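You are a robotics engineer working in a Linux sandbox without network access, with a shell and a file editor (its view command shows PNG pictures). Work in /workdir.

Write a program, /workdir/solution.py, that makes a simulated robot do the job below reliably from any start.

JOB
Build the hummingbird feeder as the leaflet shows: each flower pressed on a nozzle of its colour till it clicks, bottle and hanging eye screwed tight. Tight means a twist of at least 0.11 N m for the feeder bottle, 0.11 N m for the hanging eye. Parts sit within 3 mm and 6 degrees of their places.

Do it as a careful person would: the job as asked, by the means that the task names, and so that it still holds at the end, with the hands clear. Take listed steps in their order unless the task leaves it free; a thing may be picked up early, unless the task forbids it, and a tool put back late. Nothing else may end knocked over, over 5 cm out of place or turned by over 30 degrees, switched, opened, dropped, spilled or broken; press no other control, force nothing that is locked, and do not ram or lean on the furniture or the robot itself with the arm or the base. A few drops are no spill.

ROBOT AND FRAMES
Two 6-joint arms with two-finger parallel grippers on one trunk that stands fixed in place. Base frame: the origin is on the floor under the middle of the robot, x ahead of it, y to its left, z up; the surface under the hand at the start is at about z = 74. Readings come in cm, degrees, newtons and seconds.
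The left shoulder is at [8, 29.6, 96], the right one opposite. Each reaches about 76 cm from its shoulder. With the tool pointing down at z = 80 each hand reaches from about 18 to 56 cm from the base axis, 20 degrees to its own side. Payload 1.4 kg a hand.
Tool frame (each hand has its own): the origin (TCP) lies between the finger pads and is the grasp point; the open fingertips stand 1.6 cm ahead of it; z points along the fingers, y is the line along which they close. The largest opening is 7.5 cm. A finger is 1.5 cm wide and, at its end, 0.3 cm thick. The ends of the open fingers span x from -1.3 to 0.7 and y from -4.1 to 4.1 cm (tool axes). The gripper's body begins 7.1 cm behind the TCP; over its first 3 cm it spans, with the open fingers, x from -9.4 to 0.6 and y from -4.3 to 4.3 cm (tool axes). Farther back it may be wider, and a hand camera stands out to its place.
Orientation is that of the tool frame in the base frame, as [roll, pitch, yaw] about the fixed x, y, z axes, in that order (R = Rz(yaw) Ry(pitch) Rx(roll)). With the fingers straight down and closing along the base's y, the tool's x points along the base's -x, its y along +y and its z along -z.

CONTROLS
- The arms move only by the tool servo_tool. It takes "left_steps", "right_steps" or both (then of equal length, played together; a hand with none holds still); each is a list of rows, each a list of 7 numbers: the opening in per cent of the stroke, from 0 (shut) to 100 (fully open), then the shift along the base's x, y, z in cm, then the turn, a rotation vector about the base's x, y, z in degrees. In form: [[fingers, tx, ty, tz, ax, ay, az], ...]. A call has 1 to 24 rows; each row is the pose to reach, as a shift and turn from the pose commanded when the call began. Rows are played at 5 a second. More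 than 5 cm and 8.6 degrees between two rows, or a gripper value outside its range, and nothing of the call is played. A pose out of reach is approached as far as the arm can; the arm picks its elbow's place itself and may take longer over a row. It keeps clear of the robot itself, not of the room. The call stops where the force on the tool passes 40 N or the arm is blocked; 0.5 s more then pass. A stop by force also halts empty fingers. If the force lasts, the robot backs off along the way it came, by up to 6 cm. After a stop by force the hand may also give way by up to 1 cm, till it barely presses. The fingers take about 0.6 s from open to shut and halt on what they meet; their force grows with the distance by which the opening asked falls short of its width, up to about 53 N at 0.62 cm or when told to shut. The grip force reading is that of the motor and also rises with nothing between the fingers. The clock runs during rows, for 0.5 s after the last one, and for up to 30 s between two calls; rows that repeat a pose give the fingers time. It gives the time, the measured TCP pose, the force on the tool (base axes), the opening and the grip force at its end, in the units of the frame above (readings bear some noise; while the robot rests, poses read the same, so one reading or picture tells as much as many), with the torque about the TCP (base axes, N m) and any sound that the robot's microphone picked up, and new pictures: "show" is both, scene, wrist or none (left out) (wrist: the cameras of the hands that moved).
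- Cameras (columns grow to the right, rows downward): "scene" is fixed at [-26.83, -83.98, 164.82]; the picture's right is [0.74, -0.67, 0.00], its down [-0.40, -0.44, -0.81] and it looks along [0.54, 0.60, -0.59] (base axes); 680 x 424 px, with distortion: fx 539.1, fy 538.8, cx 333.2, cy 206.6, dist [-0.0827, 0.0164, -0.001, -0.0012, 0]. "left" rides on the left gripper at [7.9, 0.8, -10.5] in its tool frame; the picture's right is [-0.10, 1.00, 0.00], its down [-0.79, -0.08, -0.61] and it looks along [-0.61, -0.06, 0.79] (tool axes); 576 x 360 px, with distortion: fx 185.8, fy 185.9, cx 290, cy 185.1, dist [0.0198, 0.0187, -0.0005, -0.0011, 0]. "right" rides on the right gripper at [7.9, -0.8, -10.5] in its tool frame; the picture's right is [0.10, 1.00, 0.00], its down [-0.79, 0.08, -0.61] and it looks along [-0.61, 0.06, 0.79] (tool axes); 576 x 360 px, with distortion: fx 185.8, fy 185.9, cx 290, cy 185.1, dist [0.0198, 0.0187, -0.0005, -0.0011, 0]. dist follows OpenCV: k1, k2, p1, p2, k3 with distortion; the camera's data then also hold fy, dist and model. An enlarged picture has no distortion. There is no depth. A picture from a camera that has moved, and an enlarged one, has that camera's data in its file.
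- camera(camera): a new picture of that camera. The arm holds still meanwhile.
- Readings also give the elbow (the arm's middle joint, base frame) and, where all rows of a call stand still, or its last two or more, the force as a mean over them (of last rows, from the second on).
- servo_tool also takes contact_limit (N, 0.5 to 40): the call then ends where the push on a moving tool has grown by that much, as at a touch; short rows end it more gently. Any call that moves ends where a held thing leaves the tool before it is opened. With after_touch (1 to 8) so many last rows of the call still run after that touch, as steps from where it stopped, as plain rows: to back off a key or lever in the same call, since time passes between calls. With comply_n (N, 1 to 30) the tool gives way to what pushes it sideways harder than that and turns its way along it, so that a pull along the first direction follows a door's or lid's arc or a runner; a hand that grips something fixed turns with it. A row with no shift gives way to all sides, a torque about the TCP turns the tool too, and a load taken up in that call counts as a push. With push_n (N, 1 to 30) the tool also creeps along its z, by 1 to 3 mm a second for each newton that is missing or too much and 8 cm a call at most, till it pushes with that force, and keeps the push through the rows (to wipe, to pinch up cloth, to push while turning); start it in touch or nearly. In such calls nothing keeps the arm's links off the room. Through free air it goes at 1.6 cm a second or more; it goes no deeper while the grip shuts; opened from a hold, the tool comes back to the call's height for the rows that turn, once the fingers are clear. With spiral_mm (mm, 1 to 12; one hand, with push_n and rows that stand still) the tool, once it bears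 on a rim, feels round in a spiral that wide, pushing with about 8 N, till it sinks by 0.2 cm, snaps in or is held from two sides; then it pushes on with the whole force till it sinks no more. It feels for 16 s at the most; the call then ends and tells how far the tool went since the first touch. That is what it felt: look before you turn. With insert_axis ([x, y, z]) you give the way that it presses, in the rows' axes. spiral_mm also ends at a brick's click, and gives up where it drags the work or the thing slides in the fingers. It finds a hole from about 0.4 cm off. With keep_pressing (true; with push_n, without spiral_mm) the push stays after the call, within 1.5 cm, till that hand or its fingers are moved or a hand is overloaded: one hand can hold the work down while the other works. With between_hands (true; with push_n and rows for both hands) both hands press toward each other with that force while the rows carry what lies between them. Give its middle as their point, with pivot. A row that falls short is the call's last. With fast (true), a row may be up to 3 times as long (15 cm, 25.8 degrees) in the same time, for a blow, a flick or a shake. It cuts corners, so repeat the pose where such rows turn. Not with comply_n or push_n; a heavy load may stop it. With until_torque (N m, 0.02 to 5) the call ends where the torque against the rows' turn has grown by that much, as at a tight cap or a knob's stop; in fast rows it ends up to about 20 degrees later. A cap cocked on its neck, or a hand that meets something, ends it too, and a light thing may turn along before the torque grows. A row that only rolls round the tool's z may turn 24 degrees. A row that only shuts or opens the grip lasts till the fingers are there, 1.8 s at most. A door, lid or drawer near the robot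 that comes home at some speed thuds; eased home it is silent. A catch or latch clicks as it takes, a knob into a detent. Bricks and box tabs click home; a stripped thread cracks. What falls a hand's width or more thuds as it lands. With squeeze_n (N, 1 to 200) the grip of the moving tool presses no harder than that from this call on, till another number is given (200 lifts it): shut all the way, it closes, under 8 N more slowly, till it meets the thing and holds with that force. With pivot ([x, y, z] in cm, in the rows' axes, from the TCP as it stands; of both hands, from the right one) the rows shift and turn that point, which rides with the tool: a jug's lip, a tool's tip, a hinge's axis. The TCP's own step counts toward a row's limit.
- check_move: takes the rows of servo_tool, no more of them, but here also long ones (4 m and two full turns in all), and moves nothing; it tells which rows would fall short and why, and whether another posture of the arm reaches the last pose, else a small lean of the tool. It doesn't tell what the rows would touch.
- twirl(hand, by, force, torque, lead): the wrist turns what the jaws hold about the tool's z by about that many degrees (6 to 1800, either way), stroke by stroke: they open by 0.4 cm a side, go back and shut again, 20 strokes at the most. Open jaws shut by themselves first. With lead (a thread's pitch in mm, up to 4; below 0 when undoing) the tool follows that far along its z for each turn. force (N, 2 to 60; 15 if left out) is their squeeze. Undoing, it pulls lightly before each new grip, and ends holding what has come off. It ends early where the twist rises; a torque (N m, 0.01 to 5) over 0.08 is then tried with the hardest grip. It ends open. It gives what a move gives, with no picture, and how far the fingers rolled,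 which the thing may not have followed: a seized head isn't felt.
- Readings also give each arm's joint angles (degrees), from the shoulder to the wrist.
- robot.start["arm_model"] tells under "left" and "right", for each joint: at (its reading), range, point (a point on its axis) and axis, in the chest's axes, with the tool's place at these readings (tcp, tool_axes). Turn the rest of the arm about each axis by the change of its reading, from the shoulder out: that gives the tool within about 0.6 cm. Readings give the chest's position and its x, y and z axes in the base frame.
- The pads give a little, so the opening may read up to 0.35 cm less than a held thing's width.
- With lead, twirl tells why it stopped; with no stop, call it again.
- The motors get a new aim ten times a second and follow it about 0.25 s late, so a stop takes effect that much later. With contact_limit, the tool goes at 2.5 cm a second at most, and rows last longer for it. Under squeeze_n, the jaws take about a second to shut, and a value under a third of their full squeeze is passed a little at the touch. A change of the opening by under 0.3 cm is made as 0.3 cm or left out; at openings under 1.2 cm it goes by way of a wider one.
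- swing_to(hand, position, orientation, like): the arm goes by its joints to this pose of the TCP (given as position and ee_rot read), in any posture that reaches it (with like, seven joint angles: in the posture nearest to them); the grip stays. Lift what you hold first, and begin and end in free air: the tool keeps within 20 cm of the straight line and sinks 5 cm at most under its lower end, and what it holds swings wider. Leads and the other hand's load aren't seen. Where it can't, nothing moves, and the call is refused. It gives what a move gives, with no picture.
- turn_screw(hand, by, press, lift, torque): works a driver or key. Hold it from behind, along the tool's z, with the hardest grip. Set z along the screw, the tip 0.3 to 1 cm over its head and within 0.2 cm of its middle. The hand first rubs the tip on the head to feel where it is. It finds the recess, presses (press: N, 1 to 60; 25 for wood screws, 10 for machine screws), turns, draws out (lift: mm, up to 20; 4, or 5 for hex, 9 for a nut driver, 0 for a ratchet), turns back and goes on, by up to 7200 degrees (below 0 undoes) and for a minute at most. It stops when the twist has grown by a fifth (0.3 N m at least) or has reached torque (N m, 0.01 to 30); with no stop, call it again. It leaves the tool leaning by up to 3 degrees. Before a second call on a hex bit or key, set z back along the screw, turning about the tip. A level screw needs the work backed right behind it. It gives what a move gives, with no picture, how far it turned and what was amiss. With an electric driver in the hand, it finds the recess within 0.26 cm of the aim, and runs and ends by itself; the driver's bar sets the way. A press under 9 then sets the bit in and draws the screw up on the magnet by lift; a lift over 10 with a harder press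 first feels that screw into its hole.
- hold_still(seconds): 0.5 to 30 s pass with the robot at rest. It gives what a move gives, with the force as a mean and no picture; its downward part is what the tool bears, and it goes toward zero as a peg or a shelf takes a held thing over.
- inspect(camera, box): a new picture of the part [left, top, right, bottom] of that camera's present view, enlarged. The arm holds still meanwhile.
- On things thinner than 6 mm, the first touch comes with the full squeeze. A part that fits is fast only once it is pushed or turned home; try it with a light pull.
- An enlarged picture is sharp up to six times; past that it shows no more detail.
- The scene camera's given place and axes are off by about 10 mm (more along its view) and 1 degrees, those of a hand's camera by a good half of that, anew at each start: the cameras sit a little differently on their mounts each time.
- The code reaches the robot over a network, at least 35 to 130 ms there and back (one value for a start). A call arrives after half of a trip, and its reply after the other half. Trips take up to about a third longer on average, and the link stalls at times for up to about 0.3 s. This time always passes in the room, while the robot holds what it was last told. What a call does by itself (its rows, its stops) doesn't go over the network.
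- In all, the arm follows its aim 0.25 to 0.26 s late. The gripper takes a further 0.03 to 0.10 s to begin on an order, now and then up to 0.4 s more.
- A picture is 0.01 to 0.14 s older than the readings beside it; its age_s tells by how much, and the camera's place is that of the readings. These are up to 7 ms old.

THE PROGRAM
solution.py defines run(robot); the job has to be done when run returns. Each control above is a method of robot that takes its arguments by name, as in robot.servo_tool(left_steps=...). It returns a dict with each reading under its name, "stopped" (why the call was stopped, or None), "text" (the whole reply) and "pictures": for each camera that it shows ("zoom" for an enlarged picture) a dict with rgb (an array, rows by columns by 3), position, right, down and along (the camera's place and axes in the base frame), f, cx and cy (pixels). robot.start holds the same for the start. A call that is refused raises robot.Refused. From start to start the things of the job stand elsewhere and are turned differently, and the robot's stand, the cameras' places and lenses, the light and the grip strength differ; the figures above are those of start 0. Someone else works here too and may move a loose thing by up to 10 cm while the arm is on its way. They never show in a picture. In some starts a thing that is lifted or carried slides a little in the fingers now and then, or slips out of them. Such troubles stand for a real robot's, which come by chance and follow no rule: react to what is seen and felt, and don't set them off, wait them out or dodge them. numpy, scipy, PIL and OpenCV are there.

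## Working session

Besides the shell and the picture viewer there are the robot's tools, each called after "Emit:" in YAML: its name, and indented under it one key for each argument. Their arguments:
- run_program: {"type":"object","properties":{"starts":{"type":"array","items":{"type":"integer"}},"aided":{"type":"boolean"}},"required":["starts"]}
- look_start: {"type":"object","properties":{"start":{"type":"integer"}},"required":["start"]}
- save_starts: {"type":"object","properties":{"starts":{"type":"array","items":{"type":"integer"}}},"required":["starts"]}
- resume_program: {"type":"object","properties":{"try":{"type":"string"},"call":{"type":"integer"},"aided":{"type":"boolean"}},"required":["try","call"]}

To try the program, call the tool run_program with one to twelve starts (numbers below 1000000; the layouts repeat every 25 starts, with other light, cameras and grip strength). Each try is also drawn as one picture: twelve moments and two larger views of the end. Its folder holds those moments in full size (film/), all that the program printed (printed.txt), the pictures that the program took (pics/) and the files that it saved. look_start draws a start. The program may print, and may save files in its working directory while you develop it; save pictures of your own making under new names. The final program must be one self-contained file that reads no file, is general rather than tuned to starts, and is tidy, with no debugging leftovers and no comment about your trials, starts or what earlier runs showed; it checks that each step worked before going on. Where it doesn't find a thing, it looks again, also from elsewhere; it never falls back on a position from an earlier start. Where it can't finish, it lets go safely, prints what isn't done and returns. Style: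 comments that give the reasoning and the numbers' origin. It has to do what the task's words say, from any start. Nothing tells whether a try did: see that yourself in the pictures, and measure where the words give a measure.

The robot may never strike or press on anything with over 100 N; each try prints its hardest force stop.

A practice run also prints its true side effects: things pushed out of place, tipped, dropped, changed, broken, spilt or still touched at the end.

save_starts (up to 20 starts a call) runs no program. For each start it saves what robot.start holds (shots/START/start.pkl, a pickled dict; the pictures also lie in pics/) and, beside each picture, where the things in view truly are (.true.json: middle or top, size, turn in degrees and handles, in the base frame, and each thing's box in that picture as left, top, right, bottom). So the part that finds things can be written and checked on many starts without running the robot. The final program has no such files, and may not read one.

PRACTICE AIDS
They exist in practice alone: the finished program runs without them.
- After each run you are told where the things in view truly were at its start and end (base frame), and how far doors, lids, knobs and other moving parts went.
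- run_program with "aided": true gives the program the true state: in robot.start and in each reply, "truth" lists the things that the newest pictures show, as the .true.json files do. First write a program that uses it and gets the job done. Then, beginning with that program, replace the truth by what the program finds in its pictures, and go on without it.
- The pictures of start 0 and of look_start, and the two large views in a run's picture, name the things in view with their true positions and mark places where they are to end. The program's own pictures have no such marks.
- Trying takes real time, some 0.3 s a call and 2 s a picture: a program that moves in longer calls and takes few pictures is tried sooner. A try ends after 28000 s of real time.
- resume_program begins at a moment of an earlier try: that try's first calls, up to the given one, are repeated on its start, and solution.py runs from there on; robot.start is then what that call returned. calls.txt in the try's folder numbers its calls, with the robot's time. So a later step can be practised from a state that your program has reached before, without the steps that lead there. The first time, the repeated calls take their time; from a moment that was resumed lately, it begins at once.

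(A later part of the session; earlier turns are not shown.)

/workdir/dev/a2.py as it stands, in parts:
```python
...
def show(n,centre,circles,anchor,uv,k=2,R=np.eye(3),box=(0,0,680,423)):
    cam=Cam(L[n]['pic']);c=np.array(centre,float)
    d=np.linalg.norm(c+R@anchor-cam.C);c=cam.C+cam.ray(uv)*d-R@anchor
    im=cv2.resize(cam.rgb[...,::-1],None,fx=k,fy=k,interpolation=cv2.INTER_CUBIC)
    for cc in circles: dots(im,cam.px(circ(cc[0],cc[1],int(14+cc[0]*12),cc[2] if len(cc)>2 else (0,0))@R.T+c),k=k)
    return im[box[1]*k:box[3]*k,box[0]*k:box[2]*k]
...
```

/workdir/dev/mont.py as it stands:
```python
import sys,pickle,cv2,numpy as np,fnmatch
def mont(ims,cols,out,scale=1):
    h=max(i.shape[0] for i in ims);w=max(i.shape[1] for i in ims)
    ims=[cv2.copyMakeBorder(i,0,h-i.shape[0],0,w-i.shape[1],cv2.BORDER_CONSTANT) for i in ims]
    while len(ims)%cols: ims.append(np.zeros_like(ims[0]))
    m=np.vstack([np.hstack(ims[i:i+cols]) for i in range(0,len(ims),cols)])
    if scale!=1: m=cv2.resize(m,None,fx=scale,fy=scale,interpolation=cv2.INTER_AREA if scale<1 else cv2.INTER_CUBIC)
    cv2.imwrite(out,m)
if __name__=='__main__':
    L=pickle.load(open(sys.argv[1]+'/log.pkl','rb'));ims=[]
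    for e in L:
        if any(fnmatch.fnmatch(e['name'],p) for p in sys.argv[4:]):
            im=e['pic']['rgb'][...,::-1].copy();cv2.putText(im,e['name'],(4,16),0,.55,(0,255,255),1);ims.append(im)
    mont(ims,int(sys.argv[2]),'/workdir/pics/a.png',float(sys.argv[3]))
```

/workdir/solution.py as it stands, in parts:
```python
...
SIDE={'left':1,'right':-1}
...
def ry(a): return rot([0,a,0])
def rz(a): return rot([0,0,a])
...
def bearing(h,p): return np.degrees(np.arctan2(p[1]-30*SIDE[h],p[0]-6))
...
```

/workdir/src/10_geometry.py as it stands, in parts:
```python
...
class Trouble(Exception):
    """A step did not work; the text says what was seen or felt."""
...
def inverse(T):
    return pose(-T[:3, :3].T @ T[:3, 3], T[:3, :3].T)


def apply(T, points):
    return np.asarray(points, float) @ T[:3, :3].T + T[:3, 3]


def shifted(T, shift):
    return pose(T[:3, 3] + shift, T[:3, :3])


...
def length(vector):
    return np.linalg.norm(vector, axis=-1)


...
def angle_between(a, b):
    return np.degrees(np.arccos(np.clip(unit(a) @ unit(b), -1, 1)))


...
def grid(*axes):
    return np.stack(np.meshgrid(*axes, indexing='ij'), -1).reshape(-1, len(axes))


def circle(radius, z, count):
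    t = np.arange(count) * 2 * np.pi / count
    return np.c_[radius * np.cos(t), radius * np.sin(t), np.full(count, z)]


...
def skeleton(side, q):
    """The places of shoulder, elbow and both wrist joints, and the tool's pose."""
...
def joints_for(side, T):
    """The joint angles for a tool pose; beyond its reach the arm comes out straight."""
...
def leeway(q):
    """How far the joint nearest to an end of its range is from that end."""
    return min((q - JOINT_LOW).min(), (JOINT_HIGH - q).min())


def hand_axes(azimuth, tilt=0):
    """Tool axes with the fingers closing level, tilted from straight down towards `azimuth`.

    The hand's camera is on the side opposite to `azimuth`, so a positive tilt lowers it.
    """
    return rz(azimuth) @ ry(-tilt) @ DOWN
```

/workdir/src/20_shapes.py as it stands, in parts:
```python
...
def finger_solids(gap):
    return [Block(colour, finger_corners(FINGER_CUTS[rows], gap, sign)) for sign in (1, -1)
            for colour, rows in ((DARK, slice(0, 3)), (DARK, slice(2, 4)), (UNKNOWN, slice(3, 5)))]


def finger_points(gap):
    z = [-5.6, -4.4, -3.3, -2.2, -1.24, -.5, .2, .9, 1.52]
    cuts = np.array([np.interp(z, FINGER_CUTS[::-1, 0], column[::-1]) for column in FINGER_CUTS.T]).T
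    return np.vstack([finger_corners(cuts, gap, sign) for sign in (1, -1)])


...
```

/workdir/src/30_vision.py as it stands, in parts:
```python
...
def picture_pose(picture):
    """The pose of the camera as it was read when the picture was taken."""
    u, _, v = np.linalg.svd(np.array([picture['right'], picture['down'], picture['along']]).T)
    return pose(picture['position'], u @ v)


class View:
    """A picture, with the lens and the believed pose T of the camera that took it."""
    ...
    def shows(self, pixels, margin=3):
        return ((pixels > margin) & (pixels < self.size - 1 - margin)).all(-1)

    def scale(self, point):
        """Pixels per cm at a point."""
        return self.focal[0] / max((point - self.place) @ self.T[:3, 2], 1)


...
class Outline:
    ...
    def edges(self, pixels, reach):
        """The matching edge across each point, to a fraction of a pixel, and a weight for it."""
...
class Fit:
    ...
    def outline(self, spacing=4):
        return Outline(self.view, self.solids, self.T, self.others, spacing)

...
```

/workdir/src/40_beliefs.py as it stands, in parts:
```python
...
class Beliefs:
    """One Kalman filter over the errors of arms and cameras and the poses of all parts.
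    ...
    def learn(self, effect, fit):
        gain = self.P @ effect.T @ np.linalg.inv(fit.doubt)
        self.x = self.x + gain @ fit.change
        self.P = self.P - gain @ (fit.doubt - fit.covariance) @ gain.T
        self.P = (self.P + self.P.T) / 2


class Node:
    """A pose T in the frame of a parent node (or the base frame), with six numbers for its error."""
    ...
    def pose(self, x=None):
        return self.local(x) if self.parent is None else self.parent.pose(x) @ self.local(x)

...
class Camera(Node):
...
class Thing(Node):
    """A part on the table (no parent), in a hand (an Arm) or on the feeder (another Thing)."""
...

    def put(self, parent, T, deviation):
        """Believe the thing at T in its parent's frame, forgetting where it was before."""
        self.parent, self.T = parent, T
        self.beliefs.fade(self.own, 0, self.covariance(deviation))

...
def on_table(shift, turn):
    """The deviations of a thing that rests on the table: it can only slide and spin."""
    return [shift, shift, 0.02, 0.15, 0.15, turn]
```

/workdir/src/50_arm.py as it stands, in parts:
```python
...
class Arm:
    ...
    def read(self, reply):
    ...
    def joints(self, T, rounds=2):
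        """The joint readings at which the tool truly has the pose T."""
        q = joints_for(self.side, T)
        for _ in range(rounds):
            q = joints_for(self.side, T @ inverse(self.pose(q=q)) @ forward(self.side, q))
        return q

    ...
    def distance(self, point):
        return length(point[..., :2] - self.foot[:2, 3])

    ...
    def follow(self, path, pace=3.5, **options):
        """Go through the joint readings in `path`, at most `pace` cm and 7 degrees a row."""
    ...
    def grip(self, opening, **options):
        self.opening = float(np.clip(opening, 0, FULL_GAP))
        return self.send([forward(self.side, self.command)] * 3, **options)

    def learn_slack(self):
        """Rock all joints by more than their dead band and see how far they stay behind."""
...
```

```bash
cd /workdir/src
cat > 60_bench.py <<'E'


# ------------------------------------------------- looking and finding room

class Bench:
    """The robot at its table: what it believes, how it looks, and how it gets about."""

    def __init__(self, robot):
        self.robot, self.beliefs = robot, Beliefs()
        self.left, self.right = self.arms = [Arm(robot, self.beliefs, side) for side in SIDE]
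        self.scene = Camera(self.beliefs, 'scene', None, picture_pose(robot.start['pictures']['scene']), 1.2, 1.0)
        self.lenses = {camera.name: View(robot.start['pictures'][camera.name], camera)
                       for camera in (self.scene, self.left.camera, self.right.camera)}
        parts = [BASIN, COVER, HOOD, BOTTLE, CUP, EYE] + [YELLOW_FLOWER] * 3 + [WHITE_FLOWER] * 3
        self.things = [Thing(self.beliefs, part) for part in parts]
        self.basin, self.cover, self.hood, self.bottle, self.cup, self.eye, *self.flowers = self.things
        self.strangers = []

    def other(self, arm):
        return self.right if arm is self.left else self.left

    def lens(self, camera):
        """The camera's plain view as it would be now, for working out what it would show."""
        view = self.lenses[camera.name]
        view.T = camera.pose()
        return view

    def picture(self, camera, points=None):
        """A new picture, enlarged to the given points if there are any."""
        if points is None:
            return View(self.robot.camera(camera=camera.name)['pictures'][camera.name], camera)
        lens = self.lens(camera)
        pixels = np.clip(lens.pixels(points), 0, lens.size)
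        # Beyond 6 times, or 32 pixels to the cm, there is no more detail than the shapes have.
        least = max(1 / 6, lens.scale(np.mean(points, 0)) / 32)
        half = lens.size / 2 * np.clip(((np.ptp(pixels, axis=0) + 12) / lens.size).max(), least, 1)
        middle = np.clip((pixels.min(0) + pixels.max(0)) / 2, half, lens.size - half)
        box = np.r_[middle - half, middle + half].astype(int).tolist()
        return View(self.robot.inspect(camera=camera.name, box=box)['pictures']['zoom'], camera)

    def bodies(self, camera, without=()):
        """All that may stand before or behind a thing in that camera's pictures."""
        bodies = [(thing.part.solids, thing.pose()) for thing in self.things if thing.known and thing not in without]
        for arm in self.arms:
            bodies += arm.bodies(with_links=arm is not camera.parent)
        return bodies + [([PLATFORM], np.eye(4))]

    def match(self, view, thing):
        """Fit a thing's outline in a view, within what is believed of both."""
        view.T = view.camera.pose()
        effect, doubt = self.beliefs.doubt(thing, view.camera, thing.about)
        # No single picture is trusted beyond 0.2 mm and a sixth of a pixel, or 0.3 % in depth.
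        ray = thing.middle - view.place
        doubt[:3, :3] += np.eye(3) * (0.02 + 0.16 / view.scale(thing.middle)) ** 2 + np.outer(ray, ray) * 0.003 ** 2
        doubt[3:, 3:] += np.eye(3) * 0.2 ** 2
        return effect, Fit(view, thing.part.solids, thing.about, thing.pose(), doubt, self.bodies(view.camera, [thing]))

    def measure(self, view, thing, least=0.55):
        """Learn from a thing's outline in a view; false if it is not there."""
        effect, fit = self.match(view, thing)
        if fit.quality < least or fit.surprise > 4.5:
            return False
        self.beliefs.learn(effect, fit)
        return True

    def measure_all(self, view, things):
        """Measure those things that the view takes in, large ones first; returns those seen."""
        things = [t for t in things if t.known and view.shows(view.pixels(t.middle), -3 * view.scale(t.middle))]
        things.sort(key=lambda t: -t.part.radius * view.scale(t.middle))
        return [thing for thing in things if self.measure(view, thing)]

    def look(self, camera, *things):
        """Measure things in one picture enlarged to them; true if all were seen."""
        view = self.picture(camera, np.vstack([apply(t.pose(), t.part.skin) for t in things]))
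        return all([self.measure(view, thing) for thing in things])

    def find_fingers(self, arm):
        """The camera sits up to a cm off its given place: fit it to the fingers that it sees."""
        hand = Node(self.beliefs, arm, np.eye(4), np.zeros(6))
        seen = 0
        for opening in (FULL_GAP, 2.5):
            arm.grip(opening)
            view = self.picture(arm.camera, apply(arm.pose(), grid([-3, 1.5], [-opening / 2 - 2.5, opening / 2 + 2.5], [-2, 2])))
            effect, doubt = self.beliefs.doubt(hand, arm.camera, hand.about)
            doubt += np.diag([0.02] * 3 + [0.1] * 3) ** 2
            fit = Fit(view, finger_solids(arm.gap), hand.about, arm.pose(), doubt, [([PALM], arm.pose())])
            if fit.quality > 0.55:
                self.beliefs.learn(effect, fit)
                seen += 1
        return seen == 2

    def obstacles(self, arm, ignore=()):
        """(pose inverse, bulk cylinders) of all that this arm and its load must not touch."""
        found = [(inverse(t.pose()), t.part.bulk) for t in self.things
                 if t.known and t not in ignore and arm not in t.carriers()]
        return found + [(inverse(pose([x, y, TABLE_Z])), np.array([(r, 0, h)])) for x, y, r, h in self.strangers]

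    def load(self, arm):
        """Points on all that the arm carries, in its tool frame."""
        back = inverse(arm.pose())
        return np.vstack([np.zeros((0, 3))] + [apply(back @ t.pose(), t.part.skin) for t in self.things if arm in t.carriers()])

    def room(self, arm, T, obstacles, gap, load=np.zeros((0, 3)), fingers=True):
        """The least distance of hand, forearm and load from table, platform and obstacles."""
        tips = np.vstack([finger_points(gap), load]) if fingers else load
        elbow, pitch = skeleton(arm.side, joints_for(arm.side, T))[0][1:3]
        points = np.vstack([apply(T, HAND_BALLS[:, :3]), np.linspace(elbow, pitch, 7), apply(T, tips)])
        radii = np.r_[HAND_BALLS[:, 3], np.full(7, 4.0), np.zeros(len(tips))]
        plate = np.maximum(PLATFORM.corners.min(0) - points, points - PLATFORM.corners.max(0))
        gaps = np.minimum(points[:, 2] - TABLE_Z, length(np.maximum(plate, 0)) - 0.5)
        return min((gaps - radii).min(), distance_to(obstacles, points, radii))

    def travel(self, arm, T, wanted=2.0):
        """Go to T by the lowest way that keeps `wanted` cm of room, or as much as its ends have."""
        obstacles, load = self.obstacles(arm), self.load(arm)
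        start, goal = arm.pose(), arm.joints(T)

        def room(q):
            return self.room(arm, arm.pose(q=q), obstacles, arm.opening, load)

        def detours(T, q):
            inward = rz(arm.bearing(T[:3, 3]))[:, 0] * min(1, (arm.distance(T[:3, 3]) - 22) / 25)
            for cost, (up, back) in enumerate(((0, 0), (3, 0), (6, 3), (10, 7), (5, 14), (15, 14), (20, 24), (10, 28))):
                via = arm.joints(shifted(T, up * UP - back * inward)) if cost else q
                if not cost or leeway(via) > 1:
                    yield cost, via

        rooms = room(arm.q), room(goal)
        best, best_lack = None, np.inf
        ways = itertools.product(detours(start, arm.q), detours(T, goal))
        for (_, a), (_, b) in sorted(ways, key=lambda way: way[0][0] + way[1][0]):
            lack = 0
            for q0, q1 in ((a, b), (arm.q, a), (b, goal)):
                for q in np.linspace(q0, q1, int(2 + np.abs(q1 - q0).max() / 2.5))[1:]:
                    # Near either end, the need grows from the room that this end has.
                    away = [0.3 * length(arm.pose(q=q)[:3, 3] - end[:3, 3]) for end in (start, T)]
                    lack = max(lack, min(wanted, rooms[0] + away[0] - 0.3, rooms[1] + away[1] - 0.3) - room(q))
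                    if lack >= best_lack:
                        break
            if lack < best_lack:
                best, best_lack = [a, b, goal], lack
            if best_lack <= 0:
                break
        if best_lack > 1.2:
            raise Trouble(f'no free way for the {arm.side} hand')
        reply = arm.follow(best)
        if reply['stopped'] or length(arm.place - T[:3, 3]) > 2:
            raise Trouble(f'the {arm.side} hand was stopped on its way')

    def park(self, arm):
        """Out to the side, clear of the other arm and of the scene camera's view."""
        T = pose([16, 55 * SIDE[arm.side], 99], hand_axes(70 * SIDE[arm.side]))
        if length(arm.place - T[:3, 3]) > 3:
            self.travel(arm, T)

    def take_turn(self, arm):
        """Only one arm at a time works over the table."""
        self.park(self.other(arm))


def distance_to(obstacles, points, radii=0.0):
    least = np.inf
    for back, bulk in obstacles:
        local = apply(back, points)
        out = length(local[:, :2])[:, None] - bulk[:, 0]
        over = np.maximum(bulk[:, 1] - local[:, 2:], local[:, 2:] - bulk[:, 2])
        gaps = np.hypot(np.maximum(out, 0), np.maximum(over, 0)) + np.minimum(np.maximum(out, over), 0)
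        least = min(least, (gaps.min(1) - radii).min())
    return least
E
python3 - <<'E'
import re
p='/workdir/src/40_beliefs.py';s=open(p).read()
s=s.replace('''    def put(self, parent''','''    def carriers(self):
        """The things and the arm that this one rests on, nearest first."""
        above = self.parent.carriers() if isinstance(self.parent, Thing) else []
        return [] if self.parent is None else [self.parent] + above

    def put(self, parent''')
open(p,'w').write(s)
E
cat > /workdir/dev/harness.py <<'E'


# ================= development harness (never part of the final program) =================
import pickle, time, os, traceback
np.set_printoptions(precision=2, suppress=True, linewidth=200)
PARTS={'basin':BASIN,'cover':COVER,'hood':HOOD,'bottle':BOTTLE,'cup':CUP,'eye':EYE}
def true_part(t):
    n=t['name'].split()[-1]
    if n=='flower': return WHITE_FLOWER if 'white' in t['name'] else YELLOW_FLOWER
    return PARTS.get(n)
def true_pose(t):
    n=t['name'].split()[-1]
    R=rz(t['yaw']-(90 if n=='eye' else 18 if n=='flower' else 0))@ry(t['tilt'])
    return pose(np.array(t['centre'])-R@[0,0,t['size'][2]/2],R)
class Tap:
    def __init__(s,robot,n=0): s.r,s.start,s.n,s.truth,s.clock,s.last=robot,robot.start,n,robot.start.get('truth'),0,robot.start
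    def __getattr__(s,name):
        if name.startswith('__') or name=='r': raise AttributeError(name)
        f=getattr(s.r,name)
        def call(**kw):
            t=time.time(); r=f(**kw); s.n+=1; STAT[name]=STAT.get(name,np.zeros(2))+[1,time.time()-t]
            if r.get('truth'): s.truth=r['truth']
            s.clock=r.get('clock',s.clock); s.last=r
            extra={k:v for k,v in r.items() if not k.startswith(('left_','right_','chest','clock','pictures','text','truth','stopped')) and 'joints allow' not in k}
            if r.get('stopped') or extra: print(f'   [{s.n}] {name}',r.get('stopped'),extra)
            return r
        return call
    def __getstate__(s): return dict(n=s.n)
STAT={}; SHOTS=[]; VERBOSE=[True]
def overlay(view,fits,label):
    k=2 if view.focal[0]<300 else 1
    im=cv2.resize(view.raw[...,::-1],None,fx=k,fy=k,interpolation=cv2.INTER_CUBIC)
    for U,ok in fits:
        for u,o in zip(U,ok): cv2.circle(im,(int(((u[0]+.5)*k-.5)*16),int(((u[1]+.5)*k-.5)*16)),14,(0,255,0) if o else (255,0,255),-1,cv2.LINE_AA,4)
    cv2.putText(im,label,(4,16),0,.55,(0,255,255),1); return im
def install(tap):
    os.makedirs('ov',exist_ok=True)
    v0=View.__init__; f0=Fit.__init__
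    def vinit(s,picture,camera):
        v0(s,picture,camera); s.raw=picture['rgb']; s.n=tap.n; s.marks=[]
    def finit(s,view,solids,about,expected,doubt,others):
        t=time.time(); f0(s,view,solids,about,expected,doubt,others); STAT['fit']=STAT.get('fit',np.zeros(2))+[1,time.time()-t]
        name=next((p.name for p in (*PARTS.values(),YELLOW_FLOWER,WHITE_FLOWER) if p.solids is solids),'fingers')
        if s.count:
            o=s.outline()
            if len(o):
                U=view.pixels(apply(s.T,o.local)); E,w=o.edges(U,2.); view.marks.append((U,(length(E-U)<s.tolerance*1.3)&(w>.3)))
                cv2.imwrite(f'ov/{view.n:04d}.jpg',overlay(view,view.marks,f'{view.n} {view.camera.name}'))
        if VERBOSE[0] and s.count: print(f'      fit[{view.n}] {view.camera.name} {name} n{s.count} q{s.quality:.2f} s{s.surprise:.1f} d{s.change} sd{np.sqrt(np.diag(doubt))[:3]} -> {np.sqrt(np.diag(s.covariance))[:3]}')
    View.__init__=vinit; Fit.__init__=finit
def seed(job,tap,noise=.7):
    """start from the truth, blurred"""
    rng=np.random.default_rng(0); free=[t for t in job.things if not t.known]
    for t in tap.truth:
        part=true_part(t)
        if part is None:
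            if 'dish' in t['name'] and not job.strangers: job.strangers.append((*t['centre'][:2],t['size'][0]/2,4.5))
            continue
        if any(k.part is part and k.known and length(k.middle-t['centre'])<3.5 for k in job.things): continue
        th=next((k for k in free if k.part is part),None)
        if th: free.remove(th); th.put(None,shifted(true_pose(t),np.r_[rng.normal(size=2)*noise,0]),on_table(1.,6) if part is not EYE else [1,1,.05,2,2,6])
def compare(job,tap):
    for t in tap.truth:
        part=true_part(t); c=[k for k in job.things if k.part is part and k.known]
        if c:
            k=min(c,key=lambda k:length(k.middle-t['centre'])); print('   ',k.name,'true',t['centre'],t['yaw'],t['tilt'],'err',k.middle-t['centre'],'axis',round(angle_between(k.pose()[:3,2],true_pose(t)[:3,2]),1))
def show_truth(tap,*names):
    print('   truth:','; '.join(f"{t['name']} {t['centre']} y{t['yaw']} t{t['tilt']}" for t in tap.truth or [] if any(n in t['name'] for n in names)))
def snap(job,tap,label,camera=None,points=None):
    v=job.picture(camera or job.scene,points); cv2.imwrite(f'ov/{v.n:04d}.jpg',overlay(v,[],f'{v.n} {label}')); return v
def freeze(job):
    for v in job.lenses.values(): v.rgb=v.tints=v.raw=None
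    for a in job.arms: a.reply={k:v for k,v in a.reply.items() if k!='pictures'}
def state_of(job):
    def ref(o): return None if o is None else ('arm',o.side) if isinstance(o,Arm) else ('thing',job.things.index(o))
    def plain(o): return {k:v for k,v in vars(o).items() if k in('q','opening','slack','bias','way','command','gap','T','own')}
    return dict(x=job.beliefs.x,P=job.beliefs.P,scene=job.scene.T,strangers=job.strangers,extra={k:v for k,v in vars(job).items() if isinstance(v,(int,float,bool,str,np.ndarray))},
        arms=[(plain(a),a.camera.T,ref(a.held)) for a in job.arms],things=[(plain(t),ref(t.parent),{k:v for k,v in vars(t).items() if isinstance(v,(int,float,bool))}) for t in job.things])
def restore(job,S):
    def deref(r): return None if r is None else getattr(job,r[1]) if r[0]=='arm' else job.things[r[1]]
    job.beliefs.x,job.beliefs.P,job.scene.T,job.strangers=S['x'],S['P'],S['scene'],S['strangers']; vars(job).update(S['extra'])
    for a,(d,T,h) in zip(job.arms,S['arms']): vars(a).update(d); a.camera.T=T; a.held=deref(h)
    for t,(d,p,e) in zip(job.things,S['things']): vars(t).update(d); vars(t).update(e); t.parent=deref(p)
def checkpoint(job,tap,name):
    S=state_of(job); S['n']=tap.n; S['pictures']=job.first_pictures
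    pickle.dump(S,open(f'cp_{name}.pkl','wb')); print(f'CHECKPOINT {name} call {tap.n} clock {tap.clock}')
def begin(robot,cls,resume=None):
    tap=Tap(robot); install(tap)
    if resume:
        S=pickle.load(open(resume,'rb')); tap.start=dict(robot.start); tap.start['pictures']=S['pictures']; tap.n=S['n']
        for side in SIDE:
            for k,v in (('_ee_rot',[180,0,180]),('_position',[30,20*SIDE[side],96]),('_finger_gap',7.5)): tap.start.setdefault(side+k,v)
    job=cls(tap); job.first_pictures=tap.start['pictures']
    if resume: restore(job,S)
    return job,tap
def run(robot):
    t=time.time()
    try: experiment(robot)
    except Exception: print(traceback.format_exc()[-1500:])
    print('stat',{k:v.round().tolist() for k,v in STAT.items()},'real',round(time.time()-t))
    print('.'*TAIL)
TAIL=0
E
cat > /workdir/dev/mk <<'E'
#!/bin/bash
cd /workdir; cat src/*.py dev/harness.py dev/$1 > solution.py; python3 -m pyflakes solution.py 2>/dev/null | grep -v "redefinition" ; python3 -c "import ast;ast.parse(open('solution.py').read())"
E
cat > /workdir/dev/x1.py <<'E'
def experiment(robot):
    job,tap=begin(robot,Bench)
    for arm in job.arms: job.park(arm)
    snap(job,tap,'scene'); seed(job,tap)
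    for arm in job.arms:
        s=SIDE[arm.side]; job.take_turn(arm)
        def view_pose(bearing,r,z,tilt,roll=0): return pose(np.r_[arm.foot[:2,3],0]+rz(bearing)@[r,0,z],hand_axes(bearing,tilt)@rz(roll))
        job.travel(arm,view_pose(0,30,96,0)); arm.learn_slack(); print(arm.slack,arm.bias)
        print('fingers',job.find_fingers(arm),job.beliefs.x[arm.camera.own])
        for b,r,z,tilt in ((-35*s,36,97,15),(-5*s,38,97,20),(-25*s,42,88,10)):
            job.travel(arm,view_pose(b,r,z,tilt)); v=job.picture(arm.camera); seed(job,tap); job.measure_all(v,job.things)
    job.park(job.right)
    job.measure_all(job.picture(job.scene),job.things); compare(job,tap); checkpoint(job,tap,'cal')
E
cd /workdir/dev; ./mk x1.py; python3 -m pyflakes --version
```

```text
python3.13: No module named pyflakes
```

Emit:
run_program:
  starts: [10]
  aided: true

```text
start 10: the program ran to its end; ended at 61 s after 36 calls; force stops 0; side effects: none; picture: runs/009_start10/film.png
truly, at the start (base frame, cm): feeder basin middle [34.2, 1.1, 76.7], turned -49.0 degrees; feeder cover middle [63.6, 5.3, 74.9], turned 80.0 degrees; rain hood middle [63.2, -15.2, 75.7], turned -91.0 degrees; ant cup middle [42.8, -22.2, 75.0], turned -12.0 degrees; yellow feeder flower middle [58.8, 18.0, 75.0], turned -136.0 degrees; white feeder flower middle [32.9, 17.4, 75.0], turned -37.0 degrees; yellow feeder flower middle [56.0, 31.7, 75.0], turned 20.0 degrees; white feeder flower middle [28.5, 37.0, 75.0], turned 98.0 degrees; yellow feeder flower middle [50.8, 41.0, 75.0], turned -179.0 degrees; white feeder flower middle [67.6, 35.3, 75.0], turned 25.0 degrees; feeder bottle middle [38.5, -34.3, 76.8], turned 39.0 degrees; hanging eye middle [51.7, -10.0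, 74.9], turned -126.0 degrees
truly, at the end (base frame, cm): feeder basin middle [34.2, 1.1, 76.7], turned -49.0 degrees; feeder cover middle [63.6, 5.3, 74.9], turned 80.0 degrees; rain hood middle [63.2, -15.2, 75.7], turned -91.0 degrees; ant cup middle [42.8, -22.2, 75.0], turned -12.0 degrees; yellow feeder flower middle [58.8, 18.0, 75.0], turned -136.0 degrees; white feeder flower middle [32.9, 17.4, 75.0], turned -37.0 degrees; yellow feeder flower middle [56.0, 31.7, 75.0], turned 20.0 degrees; white feeder flower middle [28.5, 37.0, 75.0], turned 98.0 degrees; yellow feeder flower middle [50.8, 41.0, 75.0], turned -179.0 degrees; white feeder flower middle [67.6, 35.3, 75.0], turned 25.0 degrees; feeder bottle middle [38.5, -34.3, 76.8], turned 39.0 degrees; hanging eye middle [51.7, -10.0, 74.9], turned -126.0 degrees; corner post middle [40.3, -84.4, 80.3], turned 0.0 degrees
sd[2.61 1.88 2.25] -> [0.23 0.92 0.7 ]
      fit[36] scene hood n45 q0.96 s0.8 d[-0.05 -0.45  0.57 -0.11 -0.25  0.2 ] sd[0.36 1.   0.8 ] -> [0.26 0.52 0.45]
      fit[36] scene cover n162 q0.74 s0.8 d[-0.02 -0.28  0.26  0.03 -0.24 -0.19] sd[0.25 0.59 0.46] -> [0.22 0.51 0.37]
      fit[36] scene bottle n45 q0.80 s2.0 d[-0.08  0.74 -0.11 -0.18  0.01 -0.4 ] sd[0.29 0.55 0.47] -> [0.13 0.41 0.44]
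      fit[36] scene ant cup n16 q0.88 s0.3 d[ 0.04  0.   -0.04  0.03  0.    0.02] sd[0.18 0.46 0.43] -> [0.16 0.45 0.42]
      fit[36] scene white flower n18 q0.33 s1.1 d[-0.09 -0.14  0.28  0.12  0.19  0.15] sd[0.2  0.55 0.41] -> [0.18 0.54 0.38]
      fit[36] scene yellow flower n29 q0.79 s1.3 d[-0.1  -0.03  0.18  0.15  0.06  0.12] sd[0.24 0.54 0.37] -> [0.21 0.54 0.35]
      fit[36] scene white flower n26 q0.65 s0.7 d[-0.07  0.03  0.16  0.06  0.1   0.22] sd[0.24 0.64 0.41] -> [0.13 0.61 0.34]
      fit[36] scene yellow flower n29 q0.83 s0.7 d[-0.01  0.04  0.08  0.08  0.    0.03] sd[0.21 0.55 0.33] -> [0.18 0.55 0.32]
      fit[36] scene white flower n26 q0.69 s0.4 d[-0.04  0.02  0.    0.01  0.    0.01] sd[0.24 0.56 0.32] -> [0.22 0.56 0.32]
      fit[36] scene yellow flower n27 q0.93 s0.3 d[ 0.03 -0.01 -0.02 -0.01 -0.02  0.02] sd[0.19 0.58 0.32] -> [0.17 0.57 0.31]
      fit[36] scene hanging eye n21 q0.76 s0.3 d[-0.01  0.01  0.02 -0.05 -0.11  0.13] sd[0.18 0.44 0.37] -> [0.17 0.43 0.36]
    basin true [34.2, 1.1, 76.7] -49.0 0 err [-0.34 -0.07 -0.01] axis 0.1
    cover true [63.6, 5.3, 74.9] 80.0 0 err [-0.58  0.07 -0.03] axis 0.0
    hood true [63.2, -15.2, 75.7] -91.0 0 err [-0.42  0.21 -0.02] axis 0.0
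    ant cup true [42.8, -22.2, 75.0] -12.0 0 err [-0.41  0.16 -0.02] axis 0.0
    yellow flower true [58.8, 18.0, 75.0] -136.0 0 err [-0.48  0.04 -0.01] axis 0.0
    white flower true [32.9, 17.4, 75.0] -37.0 0 err [-0.3  -0.15 -0.02] axis 0.0
    yellow flower true [56.0, 31.7, 75.0] 20.0 0 err [-0.59  0.04 -0.02] axis 0.0
    white flower true [28.5, 37.0, 75.0] 98.0 0 err [-0.42  0.01 -0.02] axis 0.0
    yellow flower true [50.8, 41.0, 75.0] -179.0 0 err [-0.58 -0.03 -0.03] axis 0.0
    white flower true [67.6, 35.3, 75.0] 25.0 0 err [-0.6   0.06 -0.02] axis 0.0
    bottle true [38.5, -34.3, 76.8] 39.0 90 err [-0.2   0.3   0.01] axis 0.1
    hanging eye true [51.7, -10.0, 74.9] -126.0 106 err [-0.36  0.15  0.05] axis 1.0
CHECKPOINT cal call 36 clock 60.5
stat {'servo_tool': [24.0, 45.0], 'camera': [8.0, 7.0], 'inspect': [4.0, 3.0], 'fit': [70.0, 1.0]} real 58
```

```bash
cd /workdir; head -42 runs/009_start10/printed.txt | cut -c1-170; cat > dev/ov <<'E'
#!/usr/bin/env python3
# ov RUN cols width call numbers or ranges...
import sys,glob,cv2,os
sys.path.insert(0,'/workdir/dev')
from mont import mont
run=sorted(glob.glob(f'/workdir/runs/{sys.argv[1]}*'))[-1];cols,w=int(sys.argv[2]),int(sys.argv[3]);ims=[]
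fs=sorted(glob.glob(run+'/ov/*.jpg'))
for a in sys.argv[4:]:
    lo,hi=map(int,(a+'-'+a).split('-')[:2])
    for f in fs:
        if lo<=int(os.path.basename(f)[:4])<=hi:
            im=cv2.imread(f);ims.append(cv2.resize(im,(w,int(w*.625)),interpolation=cv2.INTER_AREA))
print(len(ims),[os.path.basename(f)[:4] for f in fs][-60:] if not ims else '');mont(ims,cols,'/workdir/pics/a.png')
E
chmod +x dev/ov; dev/ov 009 2 700 10-18
```

```text
   [3] camera None {'taken': ''}
[0.26 0.77 0.64 0.37 0.29 0.39] [-0.13 -0.21  0.13 -0.08 -0.    0.13]
   [10] inspect None {'2.35 times; it has an f, cx and cy of its own': ''}
      fit[10] left fingers n191 q0.87 s2.1 d[ 0.57 -0.42  0.15  0.13 -0.2   0.82] sd[0.51 0.52 0.51] -> [0.01 0.01 0.04]
   [12] inspect None {'2.39 times; it has an f, cx and cy of its own': ''}
      fit[12] left fingers n147 q0.91 s1.7 d[-0.02  0.01  0.01 -0.17 -0.01 -0.48] sd[0.03 0.03 0.05] -> [0.02 0.01 0.03]
fingers True [ 0.55  0.41  0.13 -0.03  0.2   0.38]
   [14] camera None {'taken': ''}
      fit[14] left basin n333 q0.70 s0.6 d[ 0.03 -0.59  1.19 -1.01 -0.9  -0.33] sd[2.9  2.59 2.17] -> [0.02 0.03 0.06]
      fit[14] left cover n164 q0.75 s1.2 d[-0.7   0.04  0.3   0.07 -0.46  0.13] sd[1.28 2.02 0.28] -> [0.2  0.07 0.17]
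      fit[14] left hood n17 q1.00 s0.5 d[ 0.61 -0.13 -0.01  0.    0.    0.23] sd[1.33 1.3  0.22] -> [0.31 0.26 0.21]
      fit[14] left white flower n15 q0.93 s0.5 d[ 0.56 -0.16  0.02  0.04  0.01  0.18] sd[1.19 1.19 0.21] -> [0.07 0.05 0.2 ]
      fit[14] left yellow flower n33 q0.82 s1.1 d[ 1.21  0.22  0.1   0.12 -0.02  1.12] sd[1.24 1.12 0.28] -> [0.26 0.14 0.25]
      fit[14] left bottle n44 q0.39 s1.8 d[-0.59 -1.68  0.14 -0.18 -0.02 -1.54] sd[1.33 1.11 0.26] -> [0.13 0.4  0.23]
      fit[14] left white flower n34 q0.74 s1.1 d[-1.07 -0.48 -0.09 -0.12  0.01  1.17] sd[1.2  1.16 0.3 ] -> [0.4  0.2  0.27]
      fit[14] left ant cup n13 q0.85 s0.8 d[-0.8  -0.54 -0.    0.02 -0.   -0.23] sd[1.21 1.09 0.2 ] -> [0.21 0.31 0.19]
      fit[14] left yellow flower n33 q0.91 s1.2 d[ 0.36  1.18  0.   -0.01  0.    1.68] sd[1.08 1.07 0.19] -> [0.22 0.05 0.18]
   [16] camera None {'taken': ''}
      fit[16] left cover n171 q0.76 s1.4 d[ 0.23  0.55 -0.05  0.17 -0.09  0.43] sd[0.55 0.49 0.56] -> [0.18 0.14 0.18]
      fit[16] left hood n40 q1.00 s0.5 d[ 0.14 -0.   -0.02 -0.06  0.1   0.11] sd[0.36 0.32 0.25] -> [0.19 0.27 0.18]
      fit[16] left yellow flower n33 q0.88 s0.4 d[-0.3   0.25  0.04  0.03 -0.01  0.76] sd[1.11 1.07 0.3 ] -> [0.18 0.13 0.28]
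      fit[16] left yellow flower n29 q0.97 s0.2 d[-0.   -0.03 -0.02 -0.    0.03  0.14] sd[0.28 0.2  0.25] -> [0.21 0.06 0.24]
      fit[16] left yellow flower n35 q0.91 s0.4 d[-0.04 -0.02 -0.01 -0.02  0.   -0.14] sd[0.22 0.13 0.2 ] -> [0.19 0.09 0.19]
      fit[16] left white flower n25 q0.84 s0.1 d[ 0.02 -0.   -0.02 -0.02  0.01  0.07] sd[0.33 0.16 0.27] -> [0.31 0.1  0.25]
      fit[16] left hanging eye n26 q0.65 s0.6 d[ 0.53 -0.26  0.01 -0.24 -0.09  0.96] sd[1.09 1.06 0.17] -> [0.15 0.26 0.17]
   [18] camera None {'taken': ''}
      fit[18] left basin n290 q0.78 s0.3 d[-0.01  0.02 -0.   -0.01  0.12 -0.01] sd[0.2  0.19 0.23] -> [0.02 0.02 0.03]
      fit[18] left cover n131 q0.83 s1.1 d[-0.08 -0.11  0.11 -0.08 -0.1  -0.05] sd[0.18 0.18 0.17] -> [0.12 0.06 0.1 ]
      fit[18] left hood n17 q1.00 s0.3 d[-0.03 -0.02  0.01  0.01  0.   -0.02] sd[0.21 0.22 0.15] -> [0.16 0.2  0.13]
      fit[18] left bottle n35 q0.63 s1.2 d[ 0.26 -1.22  0.03 -0.02 -0.03  0.69] sd[1.15 1.06 0.16] -> [0.14 0.41 0.15]
      fit[18] left yellow flower n34 q0.82 s0.4 d[-0.03 -0.    0.05  0.05 -0.01 -0.51] sd[0.19 0.12 0.16] -> [0.13 0.09 0.13]
      fit[18] left ant cup n18 q0.89 s0.2 d[-0.03 -0.04 -0.01  0.03  0.   -0.01] sd[0.22 0.29 0.13] -> [0.1  0.22 0.12]
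      fit[18] left white flower n33 q0.76 s0.3 d[-0.05 -0.02 -0.   -0.02 -0.01 -0.3 ] sd[0.24 0.15 0.15] -> [0.21 0.13 0.14]
      fit[18] left yellow flower n33 q0.88 s0.2 d[ 0.    0.01  0.   -0.    0.    0.32] sd[0.15 0.08 0.11] -> [0.13 0.04 0.11]
      fit[18] left hanging eye n23 q0.70 s0.4 d[-0.04 -0.02 -0.01 -0.14 -0.09  0.28] sd[0.18 0.24 0.12] -> [0.13 0.18 0.12]
[0.36 0.75 0.53 0.31 0.48 0.42] [ 0.   -0.02 -0.07 -0.09  0.01 -0.03]
   [26] inspect None {'2.35 times; it has an f, cx and cy of its own': ''}
      fit[26] right fingers n195 q0.91 s2.7 d[-0.19  0.27  1.2   0.09 -0.66 -0.45] sd[0.51 0.52 0.51] -> [0.01 0.01 0.03]
   [28] inspect None {'2.17 times; it has an f, cx and cy of its own': ''}
      fit[28] right fingers n141 q0.94 s1.5 d[-0.01 -0.02  0.02  0.16 -0.07  0.42] sd[0.03 0.03 0.04] -> [0.02 0.01 0.03]
fingers True [-0.3  -0.25  1.11  0.27  0.71 -0.06]
   [30] camera None {'taken': ''}
5 
```

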